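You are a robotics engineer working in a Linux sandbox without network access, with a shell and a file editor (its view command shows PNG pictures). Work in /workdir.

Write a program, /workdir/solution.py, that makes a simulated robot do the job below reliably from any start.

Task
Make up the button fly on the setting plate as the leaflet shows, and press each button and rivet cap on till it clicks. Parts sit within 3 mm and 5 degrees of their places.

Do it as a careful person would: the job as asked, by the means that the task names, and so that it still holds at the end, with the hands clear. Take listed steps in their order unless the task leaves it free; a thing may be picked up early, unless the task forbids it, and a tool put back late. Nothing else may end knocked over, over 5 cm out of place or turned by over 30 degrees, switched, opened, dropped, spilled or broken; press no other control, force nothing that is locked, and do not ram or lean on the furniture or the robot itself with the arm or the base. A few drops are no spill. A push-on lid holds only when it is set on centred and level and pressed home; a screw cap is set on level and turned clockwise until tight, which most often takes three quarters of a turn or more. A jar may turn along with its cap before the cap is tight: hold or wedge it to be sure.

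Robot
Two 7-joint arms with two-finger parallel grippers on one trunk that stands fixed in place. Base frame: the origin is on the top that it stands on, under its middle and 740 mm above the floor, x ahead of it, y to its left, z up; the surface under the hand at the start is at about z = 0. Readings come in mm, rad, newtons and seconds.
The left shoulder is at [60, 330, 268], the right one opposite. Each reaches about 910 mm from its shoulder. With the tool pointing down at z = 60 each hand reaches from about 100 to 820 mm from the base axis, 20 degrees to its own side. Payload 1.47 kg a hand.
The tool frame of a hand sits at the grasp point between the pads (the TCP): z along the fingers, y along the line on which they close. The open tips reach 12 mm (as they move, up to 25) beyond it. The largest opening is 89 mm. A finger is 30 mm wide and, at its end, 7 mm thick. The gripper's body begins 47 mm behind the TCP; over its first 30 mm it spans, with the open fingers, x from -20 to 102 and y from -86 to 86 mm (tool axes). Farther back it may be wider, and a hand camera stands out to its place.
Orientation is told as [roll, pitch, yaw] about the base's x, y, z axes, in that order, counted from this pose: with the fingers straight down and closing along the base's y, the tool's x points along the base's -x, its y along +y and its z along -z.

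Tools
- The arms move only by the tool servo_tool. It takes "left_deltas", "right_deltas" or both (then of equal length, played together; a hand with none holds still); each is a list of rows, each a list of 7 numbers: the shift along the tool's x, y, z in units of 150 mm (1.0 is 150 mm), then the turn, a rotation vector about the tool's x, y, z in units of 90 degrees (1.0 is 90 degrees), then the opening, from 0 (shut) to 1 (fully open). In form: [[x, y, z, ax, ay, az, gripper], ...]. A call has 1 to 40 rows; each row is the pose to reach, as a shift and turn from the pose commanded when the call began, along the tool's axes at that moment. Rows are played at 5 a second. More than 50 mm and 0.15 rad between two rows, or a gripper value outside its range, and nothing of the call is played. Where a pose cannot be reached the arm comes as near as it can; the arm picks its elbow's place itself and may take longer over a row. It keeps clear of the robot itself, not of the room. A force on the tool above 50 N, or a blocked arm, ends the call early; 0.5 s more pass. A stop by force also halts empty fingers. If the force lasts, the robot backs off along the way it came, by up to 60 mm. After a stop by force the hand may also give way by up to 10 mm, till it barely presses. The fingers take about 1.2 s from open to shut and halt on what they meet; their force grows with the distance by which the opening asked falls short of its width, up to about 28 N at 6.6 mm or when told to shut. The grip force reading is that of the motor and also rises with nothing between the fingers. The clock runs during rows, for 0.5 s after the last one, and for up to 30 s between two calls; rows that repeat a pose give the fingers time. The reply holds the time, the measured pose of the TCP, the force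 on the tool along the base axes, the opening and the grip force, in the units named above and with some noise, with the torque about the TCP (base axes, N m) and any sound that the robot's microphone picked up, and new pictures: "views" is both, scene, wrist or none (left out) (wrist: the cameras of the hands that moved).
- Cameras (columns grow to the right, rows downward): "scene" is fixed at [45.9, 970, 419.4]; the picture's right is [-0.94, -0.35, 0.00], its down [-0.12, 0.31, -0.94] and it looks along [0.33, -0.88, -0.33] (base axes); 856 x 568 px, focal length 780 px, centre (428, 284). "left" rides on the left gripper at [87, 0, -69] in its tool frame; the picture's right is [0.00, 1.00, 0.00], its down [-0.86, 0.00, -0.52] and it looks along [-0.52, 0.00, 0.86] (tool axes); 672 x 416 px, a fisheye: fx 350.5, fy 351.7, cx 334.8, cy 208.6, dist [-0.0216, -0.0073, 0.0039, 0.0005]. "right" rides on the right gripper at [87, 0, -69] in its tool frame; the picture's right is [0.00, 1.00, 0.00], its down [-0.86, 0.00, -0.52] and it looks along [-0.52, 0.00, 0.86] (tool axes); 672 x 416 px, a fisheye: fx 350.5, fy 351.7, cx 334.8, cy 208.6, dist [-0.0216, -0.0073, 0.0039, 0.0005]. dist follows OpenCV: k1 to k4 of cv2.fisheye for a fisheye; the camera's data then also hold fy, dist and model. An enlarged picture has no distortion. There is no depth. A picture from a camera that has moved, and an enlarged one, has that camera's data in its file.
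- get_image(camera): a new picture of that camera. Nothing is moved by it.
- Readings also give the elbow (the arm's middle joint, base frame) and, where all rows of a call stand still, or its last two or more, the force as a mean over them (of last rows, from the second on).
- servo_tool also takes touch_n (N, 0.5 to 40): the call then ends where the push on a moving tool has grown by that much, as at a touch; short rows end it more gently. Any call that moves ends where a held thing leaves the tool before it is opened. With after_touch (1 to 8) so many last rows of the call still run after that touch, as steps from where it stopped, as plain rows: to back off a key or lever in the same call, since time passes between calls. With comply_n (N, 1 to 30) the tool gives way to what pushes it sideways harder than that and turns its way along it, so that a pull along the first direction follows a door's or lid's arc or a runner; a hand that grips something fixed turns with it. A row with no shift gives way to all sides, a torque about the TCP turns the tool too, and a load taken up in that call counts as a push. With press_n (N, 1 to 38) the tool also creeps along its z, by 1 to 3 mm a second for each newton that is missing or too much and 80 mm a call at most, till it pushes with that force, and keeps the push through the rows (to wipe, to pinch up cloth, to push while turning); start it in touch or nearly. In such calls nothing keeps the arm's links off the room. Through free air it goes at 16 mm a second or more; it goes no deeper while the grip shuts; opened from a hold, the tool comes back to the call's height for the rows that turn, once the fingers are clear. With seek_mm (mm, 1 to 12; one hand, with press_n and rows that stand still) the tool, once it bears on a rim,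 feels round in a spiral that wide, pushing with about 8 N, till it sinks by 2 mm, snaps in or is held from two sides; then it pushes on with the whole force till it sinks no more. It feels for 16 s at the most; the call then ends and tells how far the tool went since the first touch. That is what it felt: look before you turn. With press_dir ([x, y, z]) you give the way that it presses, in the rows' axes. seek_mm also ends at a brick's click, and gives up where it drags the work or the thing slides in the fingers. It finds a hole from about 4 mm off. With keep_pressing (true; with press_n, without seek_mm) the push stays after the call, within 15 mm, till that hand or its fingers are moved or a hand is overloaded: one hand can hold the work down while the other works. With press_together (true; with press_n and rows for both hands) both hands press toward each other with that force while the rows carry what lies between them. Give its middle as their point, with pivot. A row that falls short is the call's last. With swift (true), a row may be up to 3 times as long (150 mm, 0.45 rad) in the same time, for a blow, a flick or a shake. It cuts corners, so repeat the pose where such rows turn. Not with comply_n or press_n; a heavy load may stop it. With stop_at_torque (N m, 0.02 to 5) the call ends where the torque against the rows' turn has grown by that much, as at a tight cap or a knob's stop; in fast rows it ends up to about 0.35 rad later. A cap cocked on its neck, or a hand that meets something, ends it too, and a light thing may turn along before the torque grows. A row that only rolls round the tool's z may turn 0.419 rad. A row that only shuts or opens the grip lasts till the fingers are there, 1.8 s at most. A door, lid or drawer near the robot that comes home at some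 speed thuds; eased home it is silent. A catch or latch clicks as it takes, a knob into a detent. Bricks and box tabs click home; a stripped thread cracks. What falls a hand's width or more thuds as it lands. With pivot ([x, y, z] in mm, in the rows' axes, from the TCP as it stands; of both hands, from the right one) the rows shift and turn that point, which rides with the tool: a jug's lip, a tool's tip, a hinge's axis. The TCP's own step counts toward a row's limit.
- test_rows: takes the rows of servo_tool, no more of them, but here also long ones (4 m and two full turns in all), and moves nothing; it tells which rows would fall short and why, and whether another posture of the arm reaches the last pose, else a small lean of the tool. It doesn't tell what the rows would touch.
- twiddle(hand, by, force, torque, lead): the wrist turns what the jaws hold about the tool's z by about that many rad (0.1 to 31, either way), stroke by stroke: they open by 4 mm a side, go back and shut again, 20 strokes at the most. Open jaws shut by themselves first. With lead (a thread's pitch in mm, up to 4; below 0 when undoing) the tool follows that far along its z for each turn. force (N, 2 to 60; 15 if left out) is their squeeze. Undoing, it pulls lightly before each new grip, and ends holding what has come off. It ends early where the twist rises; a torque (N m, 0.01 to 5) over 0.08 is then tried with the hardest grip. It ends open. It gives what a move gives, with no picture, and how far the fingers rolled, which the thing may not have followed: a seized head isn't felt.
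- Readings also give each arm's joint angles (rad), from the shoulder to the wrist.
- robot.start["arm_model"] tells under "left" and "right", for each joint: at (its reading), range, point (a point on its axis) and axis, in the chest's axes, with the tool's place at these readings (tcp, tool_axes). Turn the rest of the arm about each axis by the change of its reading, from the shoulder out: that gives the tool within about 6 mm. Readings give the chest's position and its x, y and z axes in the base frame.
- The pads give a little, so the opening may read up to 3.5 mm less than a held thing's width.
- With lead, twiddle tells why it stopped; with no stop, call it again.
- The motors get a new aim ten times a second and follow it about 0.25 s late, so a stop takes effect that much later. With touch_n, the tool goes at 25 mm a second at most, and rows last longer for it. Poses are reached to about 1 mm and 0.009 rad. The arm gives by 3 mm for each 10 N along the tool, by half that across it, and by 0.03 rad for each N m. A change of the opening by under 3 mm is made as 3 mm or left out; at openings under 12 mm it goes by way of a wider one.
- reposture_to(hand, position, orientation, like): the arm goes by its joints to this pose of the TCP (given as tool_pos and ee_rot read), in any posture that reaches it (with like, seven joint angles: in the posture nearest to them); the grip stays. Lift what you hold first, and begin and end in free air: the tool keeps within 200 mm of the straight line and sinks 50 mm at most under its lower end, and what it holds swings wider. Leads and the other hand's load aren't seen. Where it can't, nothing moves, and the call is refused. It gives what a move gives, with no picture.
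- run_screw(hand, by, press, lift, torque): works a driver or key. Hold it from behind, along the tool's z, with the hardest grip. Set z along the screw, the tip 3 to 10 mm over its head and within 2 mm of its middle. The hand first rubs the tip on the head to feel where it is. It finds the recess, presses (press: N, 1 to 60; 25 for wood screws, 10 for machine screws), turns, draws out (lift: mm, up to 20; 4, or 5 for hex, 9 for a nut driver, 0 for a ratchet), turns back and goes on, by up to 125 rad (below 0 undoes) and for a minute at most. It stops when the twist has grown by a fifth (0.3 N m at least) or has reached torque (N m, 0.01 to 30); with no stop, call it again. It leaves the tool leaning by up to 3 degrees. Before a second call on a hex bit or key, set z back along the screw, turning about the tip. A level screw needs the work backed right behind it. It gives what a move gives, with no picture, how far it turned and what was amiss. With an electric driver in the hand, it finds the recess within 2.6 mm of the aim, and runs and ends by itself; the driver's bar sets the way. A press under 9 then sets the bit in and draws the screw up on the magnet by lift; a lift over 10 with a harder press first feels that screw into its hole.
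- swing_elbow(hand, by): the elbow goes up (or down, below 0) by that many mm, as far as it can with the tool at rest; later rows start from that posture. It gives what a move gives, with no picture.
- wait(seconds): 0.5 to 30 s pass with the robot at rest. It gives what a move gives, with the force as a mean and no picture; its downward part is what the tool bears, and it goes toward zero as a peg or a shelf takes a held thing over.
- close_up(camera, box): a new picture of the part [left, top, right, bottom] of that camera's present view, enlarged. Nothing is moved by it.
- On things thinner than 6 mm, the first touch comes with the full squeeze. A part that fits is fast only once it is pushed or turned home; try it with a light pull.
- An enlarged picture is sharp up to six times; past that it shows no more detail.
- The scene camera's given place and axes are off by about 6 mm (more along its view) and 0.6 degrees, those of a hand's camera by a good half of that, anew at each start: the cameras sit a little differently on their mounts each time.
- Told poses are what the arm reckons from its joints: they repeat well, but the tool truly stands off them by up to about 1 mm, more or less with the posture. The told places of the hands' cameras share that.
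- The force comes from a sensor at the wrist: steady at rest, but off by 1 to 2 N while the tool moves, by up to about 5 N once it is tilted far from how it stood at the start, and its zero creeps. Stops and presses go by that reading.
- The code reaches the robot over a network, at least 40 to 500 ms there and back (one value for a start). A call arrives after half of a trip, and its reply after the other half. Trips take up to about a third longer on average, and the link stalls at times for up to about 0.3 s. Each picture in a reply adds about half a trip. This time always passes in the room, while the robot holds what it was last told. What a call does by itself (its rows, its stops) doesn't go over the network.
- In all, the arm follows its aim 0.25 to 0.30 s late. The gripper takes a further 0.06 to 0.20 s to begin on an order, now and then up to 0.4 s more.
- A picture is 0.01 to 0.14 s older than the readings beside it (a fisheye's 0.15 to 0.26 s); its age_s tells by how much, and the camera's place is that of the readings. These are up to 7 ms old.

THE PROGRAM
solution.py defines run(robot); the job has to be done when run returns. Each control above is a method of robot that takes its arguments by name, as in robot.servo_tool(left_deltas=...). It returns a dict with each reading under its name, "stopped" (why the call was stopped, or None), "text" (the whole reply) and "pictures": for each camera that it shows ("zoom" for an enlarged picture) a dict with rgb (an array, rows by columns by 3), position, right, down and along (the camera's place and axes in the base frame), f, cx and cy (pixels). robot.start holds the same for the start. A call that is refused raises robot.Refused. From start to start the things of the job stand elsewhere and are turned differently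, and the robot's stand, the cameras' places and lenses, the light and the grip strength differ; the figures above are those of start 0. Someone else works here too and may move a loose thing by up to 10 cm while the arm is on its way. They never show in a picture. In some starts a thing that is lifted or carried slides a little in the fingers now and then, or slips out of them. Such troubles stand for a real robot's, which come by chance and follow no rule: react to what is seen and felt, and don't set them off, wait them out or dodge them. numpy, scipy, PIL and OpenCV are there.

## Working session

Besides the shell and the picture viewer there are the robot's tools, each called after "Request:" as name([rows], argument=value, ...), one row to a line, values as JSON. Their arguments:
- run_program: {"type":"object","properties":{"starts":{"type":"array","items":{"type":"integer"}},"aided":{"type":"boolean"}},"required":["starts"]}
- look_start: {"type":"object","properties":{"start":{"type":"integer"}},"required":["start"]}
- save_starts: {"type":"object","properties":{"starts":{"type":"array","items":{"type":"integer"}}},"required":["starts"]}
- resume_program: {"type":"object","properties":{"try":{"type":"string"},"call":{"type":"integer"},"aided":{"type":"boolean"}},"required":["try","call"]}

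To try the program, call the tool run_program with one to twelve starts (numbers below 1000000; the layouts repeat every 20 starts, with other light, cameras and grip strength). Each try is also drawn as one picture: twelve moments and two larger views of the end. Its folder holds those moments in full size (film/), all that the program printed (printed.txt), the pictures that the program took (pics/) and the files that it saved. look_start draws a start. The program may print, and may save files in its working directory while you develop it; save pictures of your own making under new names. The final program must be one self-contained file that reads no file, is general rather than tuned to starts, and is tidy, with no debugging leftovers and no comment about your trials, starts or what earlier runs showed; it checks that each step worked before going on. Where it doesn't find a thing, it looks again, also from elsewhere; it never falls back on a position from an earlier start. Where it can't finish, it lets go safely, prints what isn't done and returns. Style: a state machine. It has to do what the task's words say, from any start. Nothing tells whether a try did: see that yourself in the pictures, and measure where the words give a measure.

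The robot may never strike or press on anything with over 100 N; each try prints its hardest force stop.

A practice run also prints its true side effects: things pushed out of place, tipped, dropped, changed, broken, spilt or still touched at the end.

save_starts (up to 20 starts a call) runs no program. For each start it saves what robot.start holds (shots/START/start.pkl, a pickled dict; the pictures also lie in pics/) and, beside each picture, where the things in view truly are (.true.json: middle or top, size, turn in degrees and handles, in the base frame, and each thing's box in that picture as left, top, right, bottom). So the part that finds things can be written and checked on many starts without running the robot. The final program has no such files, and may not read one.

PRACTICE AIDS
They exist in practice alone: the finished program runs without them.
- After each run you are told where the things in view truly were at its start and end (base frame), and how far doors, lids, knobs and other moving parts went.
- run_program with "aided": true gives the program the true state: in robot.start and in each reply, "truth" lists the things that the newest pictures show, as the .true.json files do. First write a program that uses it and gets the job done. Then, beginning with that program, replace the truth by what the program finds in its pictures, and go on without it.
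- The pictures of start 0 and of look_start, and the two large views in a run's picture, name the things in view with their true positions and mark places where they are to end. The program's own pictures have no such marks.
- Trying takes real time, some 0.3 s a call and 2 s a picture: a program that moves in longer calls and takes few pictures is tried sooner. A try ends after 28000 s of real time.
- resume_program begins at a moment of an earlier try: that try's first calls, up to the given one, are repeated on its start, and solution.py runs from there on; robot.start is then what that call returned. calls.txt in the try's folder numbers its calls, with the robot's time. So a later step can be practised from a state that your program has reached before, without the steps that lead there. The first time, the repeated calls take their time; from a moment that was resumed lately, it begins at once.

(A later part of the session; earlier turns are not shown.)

```bash
cd /workdir/dev; cat src/50_plan.py
```

```text
# --------------------------------------------------------------------------------------------
# Planning moves and grips
# --------------------------------------------------------------------------------------------

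CLUTTER_TOP = 38.0  # nothing that lies on the table is higher
BODY_MARGIN = 21.0  # the robot refuses to come nearer to itself
HOVER = 50.0  # the height of the fingertips, or of what they hold, between jobs
PARKED = {"left": (0.85, 0.1, -1.22, 1.5, 0.0, 1.65), "right": (1.25, 0.1, -1.22, 1.5, 0.0, 1.65)}
SET_DOWNS = DOWN @ turn("y", np.radians(np.arange(-23, 68, 5)))  # above 0 the camera is on top


def opening_for(width):
    return max(width + 8, 14) if width < 25 else width + 13


def release_costs(shape, in_hand, width):
    """For each of the SET_DOWNS: how far a small part held like this is from standing."""
    tips = [(side * FINGER_HALF, 0, finger_reach(width)) for side in (-1, 1)]
    tilts = tilt_of(SET_DOWNS @ in_hand)
    falls = np.maximum(0, lowest(SET_DOWNS @ in_hand, shape.cloud) - lowest(SET_DOWNS, tips))
    return (12 * (tilts > shape.steady) + 12 * tilts + 40 * np.maximum(0, tilts - np.pi / 2)
            + 0.6 * falls + 4 * np.maximum(0, falls - 5))


def holds_of_turned(shape, direct):
    """Ways to hold a small part: square on to fit it, or else to stand it up somewhere."""
    if direct:
        asides = (9, 10.5) if shape in PINS else (0, 3, -3, 6, -6, 9, -9, 11, -11)
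        choices = itertools.product(shape.bands[:1], [0.0], asides, [shape.bite, shape.bite - 1])
    else:
        asides = (0, 4, -4, 7, -7, 9, -9, 10.5, -10.5, 11.5, -11.5, 12.5, -12.5)
        choices = itertools.product(shape.bands, spread(np.pi, 5 * DEGREE), asides, (2.3, 3, 4, 5.5))
    for (height, width), pitch, aside, bite in choices:
        tool = (shift(height * UP) @ DOWN @ turn("y", pitch)
                @ shift((-aside, 0, bite - finger_reach(width))))
        cloud = apply(inverse(tool), shape.cloud)
        x, y, z = cloud.T
        if ((abs(x) < FINGER_HALF + 0.7) & (abs(y) > width / 2 + 0.2) & (z < 26)).any():
            continue  # a wider part of it would come between the pads
        if direct:
            cost = 0.15 * abs(aside - asides[0]) + 3 * (shape.bite - bite)
        else:
            cost = (15 + release_costs(shape, inverse(tool), width).min() + abs(pitch)
                    + 0.5 * max(0, abs(aside) - 9) + 2 * max(0, 3 - bite))
        yield tool, width, cost


def holds_of_flat(shape):
    """Ways to hold the denim or the patch by two opposite edges."""
    if shape is DENIM:
        spans = [(0, 42, y, abs(y + 57) / 20) for y in (-57, -45, -76, -120)]
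    else:
        spans = [(0, 68, y, abs(y) / 4) for y in (0, 7, -7, 14, -14, 20, -20)]
        spans += [(np.pi / 2, 34, y, 3 + abs(y) / 4) for y in (0, 12, -12)]
    for (yaw, width, along_it, cost), way, past in itertools.product(spans, (-1, 1), (1.2, 0.2, -0.6)):
        tool = (turn("z", yaw) @ shift((0, along_it, finger_reach(width) - shape.thickness - past))
                @ turn("z", way * np.pi / 2) @ DOWN)
        yield tool, width, cost + 3 * (1.2 - past)


@functools.lru_cache(maxsize=None)
def holds_of(shape, direct):
    """Tool poses in the part's frame, with their widths and costs."""
    holds = holds_of_turned(shape, direct) if shape in SMALL else holds_of_flat(shape)
    return [np.array(column) for column in zip(*holds)]


class Grip:
    """A way to take a part; it is direct if the part can be fitted without setting it down."""

    def __init__(self, arm, part, pose, hover, width, cost):
        self.arm, self.part, self.pose, self.hover = arm, part, pose, hover
        self.width, self.cost, self.direct = width, cost, False


class Obstacles(Solids):
    """All that an arm must not touch, and of that what belongs to the robot's own body."""

    def __init__(self, things, body):
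        super().__init__(dict.fromkeys(things + body))
        self.body = Solids(body)


class Planner:
    """Chooses poses that an arm reaches with room to spare, and takes it there.

    One arm works at a time; the other waits in its parked posture.
    """

    def __init__(self, bench, arms):
        self.bench, self.arms = bench, arms
        self.tried = []  # grips made so far; one that failed is not chosen again at once
        self.shunned = {arm: [] for arm in arms}  # postures to which no way was found

    def other(self, arm):
        return next(other for other in self.arms if other is not arm)

    @staticmethod
    def parking(arm):
        return np.append(PARKED[arm.side], np.clip(arm.joints[6], -2.6, 2.6))

    def obstacles(self, arm, without=None, as_it_stands=False):
        """What this arm must keep clear of, with the other arm parked or as it stands."""
        other = self.other(arm)
        joints = other.joints if as_it_stands or other.parked else self.parking(other)
        hand = Block(other.chain.forward(joints[None])[0][0], (-40, -86, -150), (105, 86, 25), 30)
        return Obstacles(self.bench.blocks(without),
                         self.bench.stand + other.chain.blocks(joints) + [hand])

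    @staticmethod
    def room(arm, joints, solids, opening):
        """The tool's poses in these postures, and the room to spare round the hand and links."""
        tools, links = arm.chain.balls(joints)
        centres, radii = hand_balls(opening)
        moving = np.hstack([links[:, Chain.ELBOW:], apply(tools, centres)])
        sizes = np.append(Chain.RADII[Chain.ELBOW:], radii)
        margins = np.where(np.arange(len(sizes)) < len(sizes) - len(radii), 10, 2)
        from_body = solids.body.distance(moving)
        upper_arm = length(moving[:, :, None] - links[:, None, :Chain.ELBOW]) - Chain.RADII[:Chain.ELBOW]
        tail = slice(Chain.WRIST - Chain.ELBOW, None)
        from_body[:, tail] = np.minimum(from_body, upper_arm.min(axis=2))[:, tail]
        room = np.minimum(solids.distance(moving) - margins, from_body - BODY_MARGIN) - sizes
        return tools, room.min(axis=1)

    def reach(self, arm, poses, solids, opening):
        """Postures for these poses, and the effort of each: infinite where there is none."""
        joints, solved = arm.chain.solve(poses)
        swing, elbow, wrist = joints[:, 0], joints[:, 3], abs(joints[:, 5])
        strain = 8 * np.maximum(0, [swing - 1.6, elbow - 2.8, 1.1 - elbow, 0.2 - wrist]).sum(axis=0)
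        effort = 0.5 * abs(joints - arm.joints).max(axis=1) + strain
        for posture in self.shunned[arm]:
            effort += 10 * (abs(joints - posture).max(axis=1) < 0.4)
        free = solved & (self.room(arm, joints, solids, opening)[1] > 0)
        return joints, np.where(free, effort, np.inf)

    def route(self, arm, end):
        """Postures to pass through on the way to this one."""
        solids = self.obstacles(arm, as_it_stands=True)
        tips = np.vstack([finger_points(arm.width, arm.width)[::6], arm.load])

        def spare(joints):
            tools, room = self.room(arm, joints, solids, arm.width)
            points = apply(tools, tips)
            gaps = np.minimum(solids.distance(points) - 6, points[..., 2] - CLUTTER_TOP - 4)
            return tools, np.minimum(room, gaps.min(axis=1))

        ends = np.array([arm.joints, end, (arm.joints + end) / 2])
        tools, room = spare(ends)
        allowed = min(0, room[0] - 1, room[1] - 1)
        tools[2, 2, 3] = tools[:2, 2, 3].mean()
        raised, solved = arm.chain.solve(
            (shift(np.outer((12, 50, 120, 220), UP))[:, None] @ tools).reshape(-1, 4, 4))
        neutral = [(swing, 0, 0, 2.0, 0, 1.14, roll) for swing in (0.3, 0.9) for roll in ends[:, 6]]
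        stops = np.vstack([raised[solved], neutral])
        stops = np.vstack([ends[:2], stops[spare(stops)[1] > 0]])
        heights = arm.chain.forward(stops)[0][:, 2, 3]
        costs = abs(stops[:, None] - stops).max(axis=2) + 0.5 + heights / 200

        @functools.lru_cache(maxsize=None)
        def is_clear(first, second):
            count = 3 + int(abs(stops[first] - stops[second]).max() / 0.05)
            passed, gaps = spare(np.linspace(stops[first], stops[second], count))
            places = passed[:, :3, 3]
            stray = length(places - np.linspace(places[0], places[-1], count)).max()
            sink = min(heights[first], heights[second]) - places[:, 2].min()
            return gaps.min() >= allowed and stray < 160 and sink < 35

        paths = [list(zip((0, *vias), (*vias, 1))) for count in range(4)
                 for vias in itertools.permutations(range(2, len(stops)), count)]
        for legs in sorted(paths, key=lambda legs: sum(costs[leg] for leg in legs)):
            if all(is_clear(*leg) for leg in legs):
                return [stops[second] for _, second in legs[:-1]]
        raise NoWay(f"no free way for the {arm.side} arm")

    def _go(self, arm, goal, joints):
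        for via in self.route(arm, joints):
            arm.swing(arm.chain.forward(via[None])[0][0], via)
        arm.swing(goal, joints)

    def park(self, arm):
        if not arm.parked:
            joints = self.parking(arm)
            self._go(arm, arm.chain.forward(joints[None])[0][0], joints)
            arm.parked = True

    def travel(self, arm, goal):
        self.park(self.other(arm))
        joints = arm.chain.solve(goal[None])[0][0]
        try:
            self._go(arm, goal, joints)
        except NoWay:
            self.shunned[arm].append(joints)
            raise

    def look_at(self, point, distance, slant, penalty=None, arms=None):
        """Bring a camera to see a point from this far and this slant; gives the arm that does.

        penalty(eyes, joints) adds a cost to each viewpoint.
        """
        yaws, sights = (a.ravel() for a in np.meshgrid(full_turn(24), np.radians((7, 15, 24))))
        rays = distance * np.stack([-np.sin(sights), 0 * sights, np.cos(sights)], axis=1)
        choices = []
        for arm in arms or self.arms:
            poses = (shift(point) @ turn("z", yaws) @ DOWN @ turn("y", sights - slant)
                     @ shift(-arm.mount[:3, 3] - rays))
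            solids = self.obstacles(arm)
            joints, costs = self.reach(arm, poses, solids, arm.width)
            eyes, tips = (poses @ arm.mount)[:, :3, 3], apply(poses, finger_points(0, arm.width))
            costs += abs(sights - slant) + 3 * (sights.max() - sights) + 5 * arm.parked
            costs += 3 * self.bench.supports().hide(eyes, point)
            costs += penalty(eyes, joints) if penalty else 0
            costs[np.minimum(solids.distance(tips) - 12, tips[..., 2] - HOVER).min(axis=1) < 0] = np.inf
            choices.append((costs.min(), arm, poses[costs.argmin()]))
        cost, arm, pose = min(choices, key=lambda choice: choice[0])
        if not np.isfinite(cost):
            raise NoWay("no camera can be brought to see that place")
        self.travel(arm, pose)
        arm.rest()
        return arm

    def grip(self, arm, part, direct):
        """The best way for this arm to take the part, or None."""
        holds, widths, costs = holds_of(part.shape, direct)
        frames = part.pose[None]
        if part.shape in SMALL:
            upright = tilt_of(part.pose) < 0.01
            frame = turn("z", yaw_of(self.bench.mat.pose)) if upright else along(part.pose[:3, 2])
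            spins = full_turn(24 if upright and not direct else 72)
            frames = shift(part.pose[:3, 3]) @ frame @ turn("z", spins)
        poses = (frames[:, None] @ holds).reshape(-1, 4, 4)
        lean, roll = tilt_of(poses @ DOWN), abs(poses[:, 2, 1])
        costs = np.tile(costs, len(frames)) + 2 * lean + 8 * roll
        keep = (lean < (25 if direct else 50) * DEGREE) & (roll < 0.35)
        if not keep.any():
            return None
        poses, widths, costs = poses[keep], np.tile(widths, len(frames))[keep], costs[keep]
        for old in self.tried:
            costs += 5 * (length((poses - old)[:, :3, 3]) < 5) * (poses[:, :3, 0] @ old[:3, 0] > 0.9)
        backs = np.maximum(25, (HOVER - lowest(poses, finger_points(17, 17)[::6])) / -poses[:, 2, 2])
        if part.shape not in SMALL:
            backs += 45
        hovers = poses @ shift(np.outer(-backs, UP))

        solids = self.obstacles(arm, part)
        _, samples, like = np.unique(np.rint(100 * poses[:, :3, :3].reshape(-1, 9)).astype(int),
                                     axis=0, return_index=True, return_inverse=True)
        efforts = sum(self.reach(arm, stops[samples], solids, opening_for(widths.max()))[1]
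                      for stops in (poses, hovers)) / 2
        eyes = (hovers[samples] @ arm.mount)[:, :3, 3]
        efforts += 1.5 * self.bench.supports(part).hide(
            eyes[:, None], apply(part.pose, part.shape.cloud)).mean(axis=1) ** 0.5
        costs += efforts[like.ravel()]

        nearby, best = solids.near(part.middle, part.shape.radius + 45), None
        for width in np.unique(widths):
            fingers = finger_points(width, opening_for(width))
            fingers = np.vstack([fingers, fingers[::3] - 14 * UP])
            order = np.flatnonzero((widths == width) & np.isfinite(costs))
            order = order[np.argsort(costs[order])]
            for chunk in np.split(order, np.arange(200, len(order), 200)):
                if not len(chunk) or (best and best.cost < costs[chunk[0]]):
                    break
                gaps = nearby.distance(apply(poses[chunk], fingers)).min(axis=1)
                totals = np.where(gaps > 0.4, costs[chunk] + np.maximum(0, 2.2 - gaps) ** 2, np.inf)
                if totals.min() < (best.cost if best else np.inf):
                    k = chunk[totals.argmin()]
                    best = Grip(arm, part, poses[k], hovers[k], width, totals.min())
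        return best

    def lowering(self, arm, poses, cloud, opening, costs=0.0):
        """Of these poses, the best to come straight down to, as (cost, pose, pose above it)."""
        low = lowest(poses, np.vstack([cloud, finger_points(opening, opening)]))
        hovers = shift(np.outer(np.maximum(HOVER - low, 20), UP)) @ poses
        solids = self.obstacles(arm)
        costs = costs + sum(self.reach(arm, stops, solids, opening)[1] for stops in (poses, hovers)) / 2
        return costs.min(), poses[costs.argmin()], hovers[costs.argmin()]

    def fitting(self, arm, shape, seat, in_hand, width):
        """How this arm can put the part that it holds like this in its seat."""
        spins = full_turn(36 if shape in SMALL else 2 if shape is PATCH else 1)
        poses = seat @ turn("z", spins) @ inverse(in_hand)
        beside = [block for part in self.bench.loose + self.bench.fitted for block in part.blocks()
                  if part.shape in SMALL and length((part.pose - seat)[:2, 3]) > 8]
        fingers = apply(poses, finger_points(width, opening_for(width)))
        costs = 4 * np.maximum(0, 3 - Solids(self.bench.fixed + beside).distance(fingers).min(axis=1))
        if shape in (BUTTON, CAP):  # the arm gives way outward under load: let a pad take that
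            costs += 2 * abs(poses[:, :3, 0] @ unit((seat[:3, 3] - arm.chain.shoulder) * (1, 1, 0)))
        return self.lowering(arm, poses, apply(in_hand, shape.cloud), width, costs)

    def setting_down(self, arm, shape, in_hand):
        """How this arm can put down what it holds: a small part as upright as can be."""
        if shape not in SMALL:
            return self.fitting(arm, shape, self.bench.homes[shape], in_hand, arm.width)
        spots = apply(self.bench.mat.pose, grid(spread(120, 20), spread(300, 20)).reshape(-1, 3))
        spots[:, 2] = self.bench.level_at(spots)
        even = (self.bench.level_at(spots[:, None] + 28 * circle(8)) == spots[:, 2:]).all(axis=1)
        things = [block for part in self.bench.loose + self.bench.fitted for block in part.blocks()]
        things += Part(DENIM, self.bench.plate.pose).blocks() + self.bench.rests
        space = Solids(things).distance(spots)
        ranges = np.array([length((spots - other.chain.shoulder)[:, :2]) for other in self.arms])
        costs = (np.maximum(0, abs(ranges - 480) - 130).sum(axis=0) / 20
                 + np.maximum(0, 55 - space) / 6 + 99 * (~even | (space < 22)))
        chosen = []
        for k in np.argsort(costs):
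            if costs[k] < 99 and all(length(spots[k] - spots[other]) > 50 for other in chosen):
                chosen.append(k)
        releases = release_costs(shape, in_hand, arm.width)
        spot, yaw, lean = (a.ravel() for a in
                           np.meshgrid(chosen[:8], full_turn(24), np.argsort(releases)[:5]))
        poses = turn("z", yaw) @ SET_DOWNS[lean] @ shift(-apply(in_hand, shape.middle))
        cloud = apply(in_hand, shape.cloud)
        low = lowest(poses, np.vstack([cloud, finger_points(arm.width, arm.width)]))
        poses = shift(spots[spot] - np.outer(low, UP)) @ poses
        return self.lowering(arm, poses, cloud, arm.width + 12, costs[spot] + releases[lean])
```

```bash
cd /workdir/dev; cat src/60_find.py
```

```text
# --------------------------------------------------------------------------------------------
# Finding things
# --------------------------------------------------------------------------------------------

LEVEL = (30, 30, 0.02, 1e-4, 1e-4, 0.2)  # slack of a thing known to lie level at its height
SLIDING = (3, 3, 0.02, 1e-4, 1e-4, 1e-4)
FREE = (5, 5, 5, 0.3, 0.3, 0.3)
# How clearly a part must show: where it is expected, near there, and at first sight.
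FAINT, FAIR, PLAIN = 0.42, 0.62, 0.68


class Finder:
    """Looks for the things on the table and keeps the bench up to date."""

    def __init__(self, bench, planner):
        self.bench, self.planner = bench, planner
        self.searches = 0

    def look(self, arm, points=None, margin=0.0, without=None):
        return arm.view(arm.shot(points, margin), self.bench.supports(without).blocks)

    def find_furniture(self, arm, shot):
        """Find the plate, the mat under it and the leaflet behind it in a picture from high up."""
        view = arm.view(shot, self.bench.fixed)
        below = view.eye + view.camera[:3, 2] * (PLATE_TOP - view.eye[2]) / view.camera[2, 2] / 2
        below[2] = PLATE_TOP
        plate = fit(PLATE, guess_holed(PLATE, below, 300, view), [view], LEVEL, 2)
        pose = plate.pose @ shift(PLATE.middle - PLATE.thickness * UP)
        for axis in np.eye(3)[[0, 1, 0]]:
            pose = clearest(MAT, pose @ shift(np.outer(spread(90, 1), axis)), view)
        mat = fit(MAT, pose, [view], LEVEL, 1.5)
        pose = mat.pose @ shift((MAT.high[0] + 70, 0, 2 - MAT.thickness))
        slope = turn("y", -LEAFLET_SLOPE)
        for moves in (shift(grid(spread(60, 1), 0)) @ turn("z", spread(6, 0.5) * DEGREE),
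                      shift(grid([0], spread(120, 1))),
                      shift(grid(spread(6, 1), 0)) @ turn("z", spread(2, 0.25) * DEGREE)):
            pose = clearest(LEAFLET, pose @ moves.reshape(-1, 4, 4) @ slope, view) @ inverse(slope)
        leaflet = fit(LEAFLET, pose @ slope, [view], LEVEL, 1.5)
        if min(plate.share, mat.share, leaflet.share) < 0.35:
            return False
        self.bench.plate = self.bench.plate or Part(PLATE, plate.pose)
        self.bench.mat, self.bench.leaflet = Part(MAT, mat.pose), Part(LEAFLET, leaflet.pose)
        return True

    def calibrate(self, arm, sets_frame):
        """Find how the camera sits on the hand, from views of the plate's rings all round."""
        plate, sightings = self.bench.plate, []
        rings = apply(plate.pose, PLATE.holes)
        middle = (rings.min(axis=0) + rings.max(axis=0)) / 2
        rolls = np.linspace(2.3, -2.3, 5) * np.sign(arm.joints[6])
        for roll, distance, aside in zip(rolls, (220, 330, 220, 330, 220), (0, -110, 0, 90, 0)):
            self.planner.look_at(middle + aside * plate.pose[:3, 1], distance, 15 * DEGREE, arms=[arm],
                                 penalty=lambda _, joints: 3 * abs(joints[:, 6] - roll))
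            shot = arm.shot(rings, 22)
            view = arm.view(shot, [])
            match = fit(PLATE, guess_holed(PLATE, middle, 120, view), [view], FREE, 1.5)
            if match.share > 0.6:
                seen = view.sees(apply(match.pose, PLATE.holes))
                rays = apply(inverse(view.camera) @ match.pose, PLATE.holes[seen])
                sightings.append((shift(arm.bias) @ shot[1], PLATE.holes[seen], unit(rays)))
        if len(sightings) < 4:
            raise Setback(f"the {arm.side} camera does not make out the plate's rings")

        def poses(errors):
            return (nudged(arm.told_mount, errors[:3], errors[3:6] / 200, arm.told_mount[:3, 3]),
                    nudged(plate.pose, np.append(errors[6:8], 0), UP * errors[8] / 200, middle))

        def misses(errors):
            mount, pose = poses(errors)
            return np.concatenate([np.cross(apply(inverse(tool @ mount) @ pose, holes), rays).ravel()
                                   for tool, holes, rays in sightings] + [errors[:6] / 30])

        solution = least_squares(misses, np.zeros(9), loss="soft_l1", f_scale=0.3)
        arm.mount, pose = poses(solution.x)
        if sets_frame:
            plate.pose = pose
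        else:
            arm.correct(-np.append(solution.x[6:8], 0))

    def _merit(self, match):
        """A small part's evidence, with a premium for standing upright on something."""
        supports = self.bench.supports()
        sunk = max(0, -supports.distance(apply(match.pose, match.shape.cloud)).min() - 1.5)
        level = self.bench.level_at(match.pose[:3, 3] + 1.5 * circle(4))
        standing = tilt_of(match.pose) < 6 * DEGREE and abs(match.pose[2, 3] - level).min() < 2
        return match.evidence + 5 * standing - 3 * sunk

    def identify(self, point, views, metal, axis=UP):
        """The small part that best explains what shows at this point of the last view, where one
        with this axis is expected. The match's share is how clearly it shows."""
        self._trim_mat(point, views[-1])
        sight = (views[-1].eye - point) / (views[-1].eye - point)[2]
        levels = np.unique(self.bench.level_at(point + grid(spread(24, 8), spread(24, 8))))
        places = [(point + sight * (level + 5 - point[2]), level) for level in levels]
        places = [(place, level) for place, level in places
                  if level in self.bench.level_at(place + 6 * circle(8))] or places
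        best = max((fit(shape, pose, views, (3, 3, 0.5, 0.2, 0.2, 0.2), 0.6, slips=slips)
                    for shape in SMALL if shape.metal == metal for place, level in places
                    for axes in ([UP, axis], directions(250))
                    for pose, slips in guess_turned(shape, axes, place, views, level)),
                   key=self._merit)
        best = self._rested(best, views[-1])
        best.share = clarity(best.shape, best.pose, views[-1])
        rings = apply(self.bench.plate.pose, PLATE.holes)
        if best.shape in PINS and length(rings - best.pose[:3, 3]).min() < 10:
            best.share = clarity(SHAFTS[best.shape], best.pose, views[-1])  # a recess mimics a head
        return best

    def _rested(self, match, view):
        """Slide a part along the line of sight till it rests on the surface under it."""
        shape, pose, tilt = match.shape, match.pose, tilt_of(match.pose)
        cloud, middle = apply(pose, shape.cloud), apply(pose, shape.middle)
        foot = cloud[cloud[:, 2].argmin()]
        if min(tilt, np.pi - tilt) < 5 * DEGREE:
            foot, pose = middle, shift(middle) @ along(UP * np.sign(1 - tilt)) @ shift(-shape.middle)
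        rises = self.bench.level_at(foot + 2 * circle(4)) - lowest(pose, shape.cloud)
        rise, sight = rises[abs(rises).argmin()], view.eye - middle
        if abs(rise) > 3:
            return match
        return fit(shape, shift(sight * rise / sight[2]) @ pose, [view], SLIDING, 0.4)

    def identify_flat(self, shape, point, view):
        """The pose of the denim or the patch that best explains what shows round this point."""
        sight = (view.eye - point) / (view.eye - point)[2]
        ticks = spread(shape.radius / 2, 6)
        places = [point + sight * (level + shape.thickness - point[2]) for level in
                  {REST_TOPS[shape], *self.bench.level_at(point + grid(ticks, ticks)).ravel()}]
        level = stoutest(fit(shape, guess_holed(shape, place, shape.radius + 15, view), [view], LEVEL, 3)
                         for place in places)
        aslant = fit(shape, level.pose, [view], FREE, 3)
        return aslant if aslant.share > level.share + 0.15 else level

    def refit(self, part, view, least=FAINT):
        """Bring the part's pose up to date with a new view. Tells whether it shows there."""
        sights = [unit(old.eye - part.middle) @ unit(view.eye - part.middle) for old in part.views]
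        views = [part.views[np.argmin(sights)], view] if part.views else [view]
        if part.shape in SMALL:
            match = self.identify(part.middle, views, part.shape.metal, part.pose[:3, 2])
            if length(match.middle - part.middle) > 4:  # if it was moved, the older view is void
                least, fresh = FAIR, self.identify(match.middle, [view], part.shape.metal)
                if fresh.evidence > match.evidence + 5:
                    match, views = fresh, [view]
        else:
            match = self.identify_flat(part.shape, part.middle, view)
        if match.share > least:
            part.shape, part.pose, part.views = match.shape, match.pose, views
        return match.share > least

    def _trim_mat(self, point, view):
        """Where the mat's edge is close by, take its place from the same view as the part's."""
        mat = self.bench.mat
        beyond = (abs(apply(inverse(mat.pose), point)) - MAT.high)[:2]
        for k in np.flatnonzero((abs(beyond) < 28) & (beyond.max() < 28)):
            poses = mat.pose @ shift(np.outer(spread(6, 1.5), np.eye(3)[k]))
            match = fit_among(MAT, poses, view, 1e-4 + np.eye(6)[k], 0.7, mat.pose[:3, :3])
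            mat.pose = match.pose if match.share > 0.38 else mat.pose

    def look_anew(self, part, views):
        """A view of a part from a side other than in these views."""
        point, radius = part.middle, part.shape.radius

        def penalty(eyes, _):
            return sum(12 * np.maximum(0, 0.55 - length(unit(eyes - point) - unit(view.eye - point)))
                       for view in views)

        arm = self.planner.look_at(point, 180 + radius, 27 * DEGREE, penalty)
        return self.look(arm, point, radius + 14, without=part)

    def study(self, part, least=FAINT):
        """Look at a part from another side. Tells whether it shows there."""
        return self.refit(part, self.look_anew(part, part.views[-1:]), least)

    def recess_in(self, view, seat):
        """A pin's seat as this view shows it by the plate's rings, or None if they don't show."""
        offsets = np.vstack([np.zeros(3), 1.2 * circle(6), 2.3 * circle(12)])
        match = fit_among(PLATE, shift(offsets) @ self.bench.plate.pose, view, SLIDING, 0.5)
        return match.pose @ seat.place if match.share > 0.5 else None

    @staticmethod
    def held_in(view, arm, shape, in_hand):
        """How a part sits between the pads, where it can only have slid or swung."""
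        axes = arm.pose[:3, :3]
        return inverse(arm.pose) @ stoutest(
            fit(shape, arm.pose @ in_hand, [view], slack, capture, axes)
            for slack, capture in (((0.6, 0.3, 0.15, 0.01, 0.01, 0.01), 0.5),
                                   ((3, 0.5, 2, 0.02, 0.2, 0.02), 2))).pose

    def is_seated(self, view, seat):
        """Whether a part shows in its seat, or None if the seat is covered up.
        A pin must not stand cocked on the recess's rim."""
        shape = seat.shape
        if shape not in PINS:
            pose = self.bench.plate.pose @ seat.place
            match = fit(shape, pose, [view], (3, 3, 2, 0.03, 0.03, 0.03), 1.5)
            misses = length(apply(match.pose, shape.holes) - apply(pose, shape.holes))
            return bool(match.share > 0.45 and misses.max() < 3)
        pose, cock = self.recess_in(view, seat), np.arcsin(RECESS / 2 / shape.radius)
        if pose is None:
            return None
        cocked = pose @ turn("z", full_turn(8)) @ shift((1.3, 0, RECESS / 2)) @ turn("y", -cock)
        seated, *rivals = (fit(SHAFTS[shape], guess, [view], (0.2, 0.2, *SLIDING[2:]), 0.4)
                           for guess in (pose, *cocked))
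        return bool(seated.share > max(0.4, *(rival.share - 0.03 for rival in rivals))
                    and length((seated.pose - pose)[:3, 3]) < 0.8)

    def inspect(self, arm, seats, part=None):
        """Whether each seat is filled, as this arm sees it or else at a second look."""
        places = [Part(seat.shape, self.bench.plate.pose @ seat.place) for seat in seats]
        views = [self.look(arm, apply(place.pose, place.shape.cloud), 10, part) for place in places]
        return [self.is_seated(view, seat) or self.is_seated(self.look_anew(part or place, [view]), seat)
                for seat, place, view in zip(seats, places, views)]

    def _scan(self, arm, wanted):
        """Add the new parts in a picture to the bench; gives the view and the doubtful parts."""
        bench, wide = self.bench, self.look(arm)
        ticks = spread(wide.eye[2] + 30, 1)
        points = apply(shift(wide.eye * (1, 1, 0)) @ turn("z", yaw_of(bench.mat.pose)),
                       grid(ticks, ticks, 10))
        for shape in (DENIM, PATCH):
            for point in find_swatches(wide, points, shape):
                if shape in wanted():
                    view = self.look(arm, point, shape.radius + 20)
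                    match = self.identify_flat(shape, point, view)
                    if match.share > FAINT and view.sees(apply(match.pose, shape.holes)).mean() > 0.7:
                        bench.add(Part(shape, match.pose, [view]))
        close_ups, doubtful = [], []
        for point in self._new_spots(wide, points):
            if len(doubtful) > 5 or not set(SMALL) & set(wanted()):
                break
            shown = [view for view in close_ups if view.frames(point, 16 / view.grain(point))]
            view = shown[0] if shown else self.look(arm, point, 30)
            close_ups.append(view)
            match = self.identify(point, [view], metal_at(view, point))
            part = Part(match.shape, match.pose, [view])
            if match.share < PLAIN:
                doubtful.append((match.share, part))
            elif part.shape in wanted() and self._is_new(part):
                bench.add(part)
        return wide, doubtful

    def _new_spots(self, view, points):
        """The spots in a view that no known part explains, likeliest first. Those on patterned
        things come last, and count only once a part can have been dropped there."""
        bench, spots = self.bench, []
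        known = [part.middle for part in bench.loose if part.shape in SMALL]
        known += [part.middle for part in bench.fitted if part.shape in (BUTTON, CAP)]
        flats = [part for part in bench.loose + bench.fitted if part.shape not in SMALL]
        patterned = Solids(bench.rests + [block for part in flats + [
            bench.leaflet, Part(DENIM, bench.plate.pose)] for block in part.blocks()])
        for strength, point in find_spots(view, points):
            if not view.frames(point, 12) or length((point - view.eye)[:2]) > view.eye[2]:
                continue
            point = bench.hit(view.eye, point)
            if patterned.distance(point) < 6.5:
                strength *= 0.3 * (self.searches > 1)
            if (strength and view.sees(point) and point[0] > 0
                    and Solids(bench.bounds + bench.stand).distance(point) > 6.5
                    and all(length(np.cross(point - k, unit(view.eye - k))) > 9 for k in known)):
                spots.append((strength, point))
        return [point for _, point in sorted(spots, key=lambda spot: -spot[0])]

    def _is_new(self, part):
        """Whether a small part is none of those that are known."""
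        rivals = self.bench.loose + [old for old in self.bench.fitted if old.shape is part.shape]
        return all(length(part.middle - old.middle) > 8 for old in rivals if old.shape in SMALL)

    def search(self, near, wanted):
        """Look over the table, beginning near a point, till no shape is `wanted()` any more."""
        left_end = apply(self.bench.mat.pose, MAT.corners)[:, 1].max()
        cells = grid(np.arange(50, 600, 20), np.arange(-410, left_end, 20), 12).reshape(-1, 3)
        cells = cells[~self.bench.supports().hide(cells + FAR * UP, cells + 20 * UP)]
        cells[:, 2] = self.bench.level_at(cells) + 5
        untried, target, doubtful = np.ones(len(cells), bool), np.append(near[:2], 25), []
        slant = (6, 20, 12)[self.searches % 3] * DEGREE
        self.searches += 1
        for count in range(1, 15):
            if not wanted() or not untried.any():
                return
            with contextlib.suppress(NoWay):
                wide, more = self._scan(self.planner.look_at(target, 300, slant), wanted)
                unseen = ~wide.sees(cells, 20) | (length((cells - wide.eye)[:, :2]) > 0.8 * wide.eye[2])
                cells, untried, doubtful = cells[unseen], untried[unseen], doubtful + more
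            untried &= length(cells - target) > 70
            if count % 4 == 0 or not untried.any():
                self._settle(doubtful, wanted)
            if untried.any():
                gains = (length(cells[:, None] - cells) < 130).sum(axis=1) * untried
                target = cells[(gains / (150 + length(cells - near)) ** 2).argmax()]

    def _settle(self, doubtful, wanted):
        """Take a closer look at the likeliest of the doubtful parts, and drop them all."""
        doubtful.sort(key=lambda doubt: -doubt[0])
        likeliest = (part for share, part in doubtful if share > FAINT and self._is_new(part)
                     and any(shape.metal == part.shape.metal for shape in SMALL if shape in wanted()))
        for part in itertools.islice(likeliest, 4):
            with contextlib.suppress(NoWay):
                if self.study(part, FAIR) and part.shape in wanted() and self._is_new(part):
                    self.bench.add(part)
        doubtful.clear()
```

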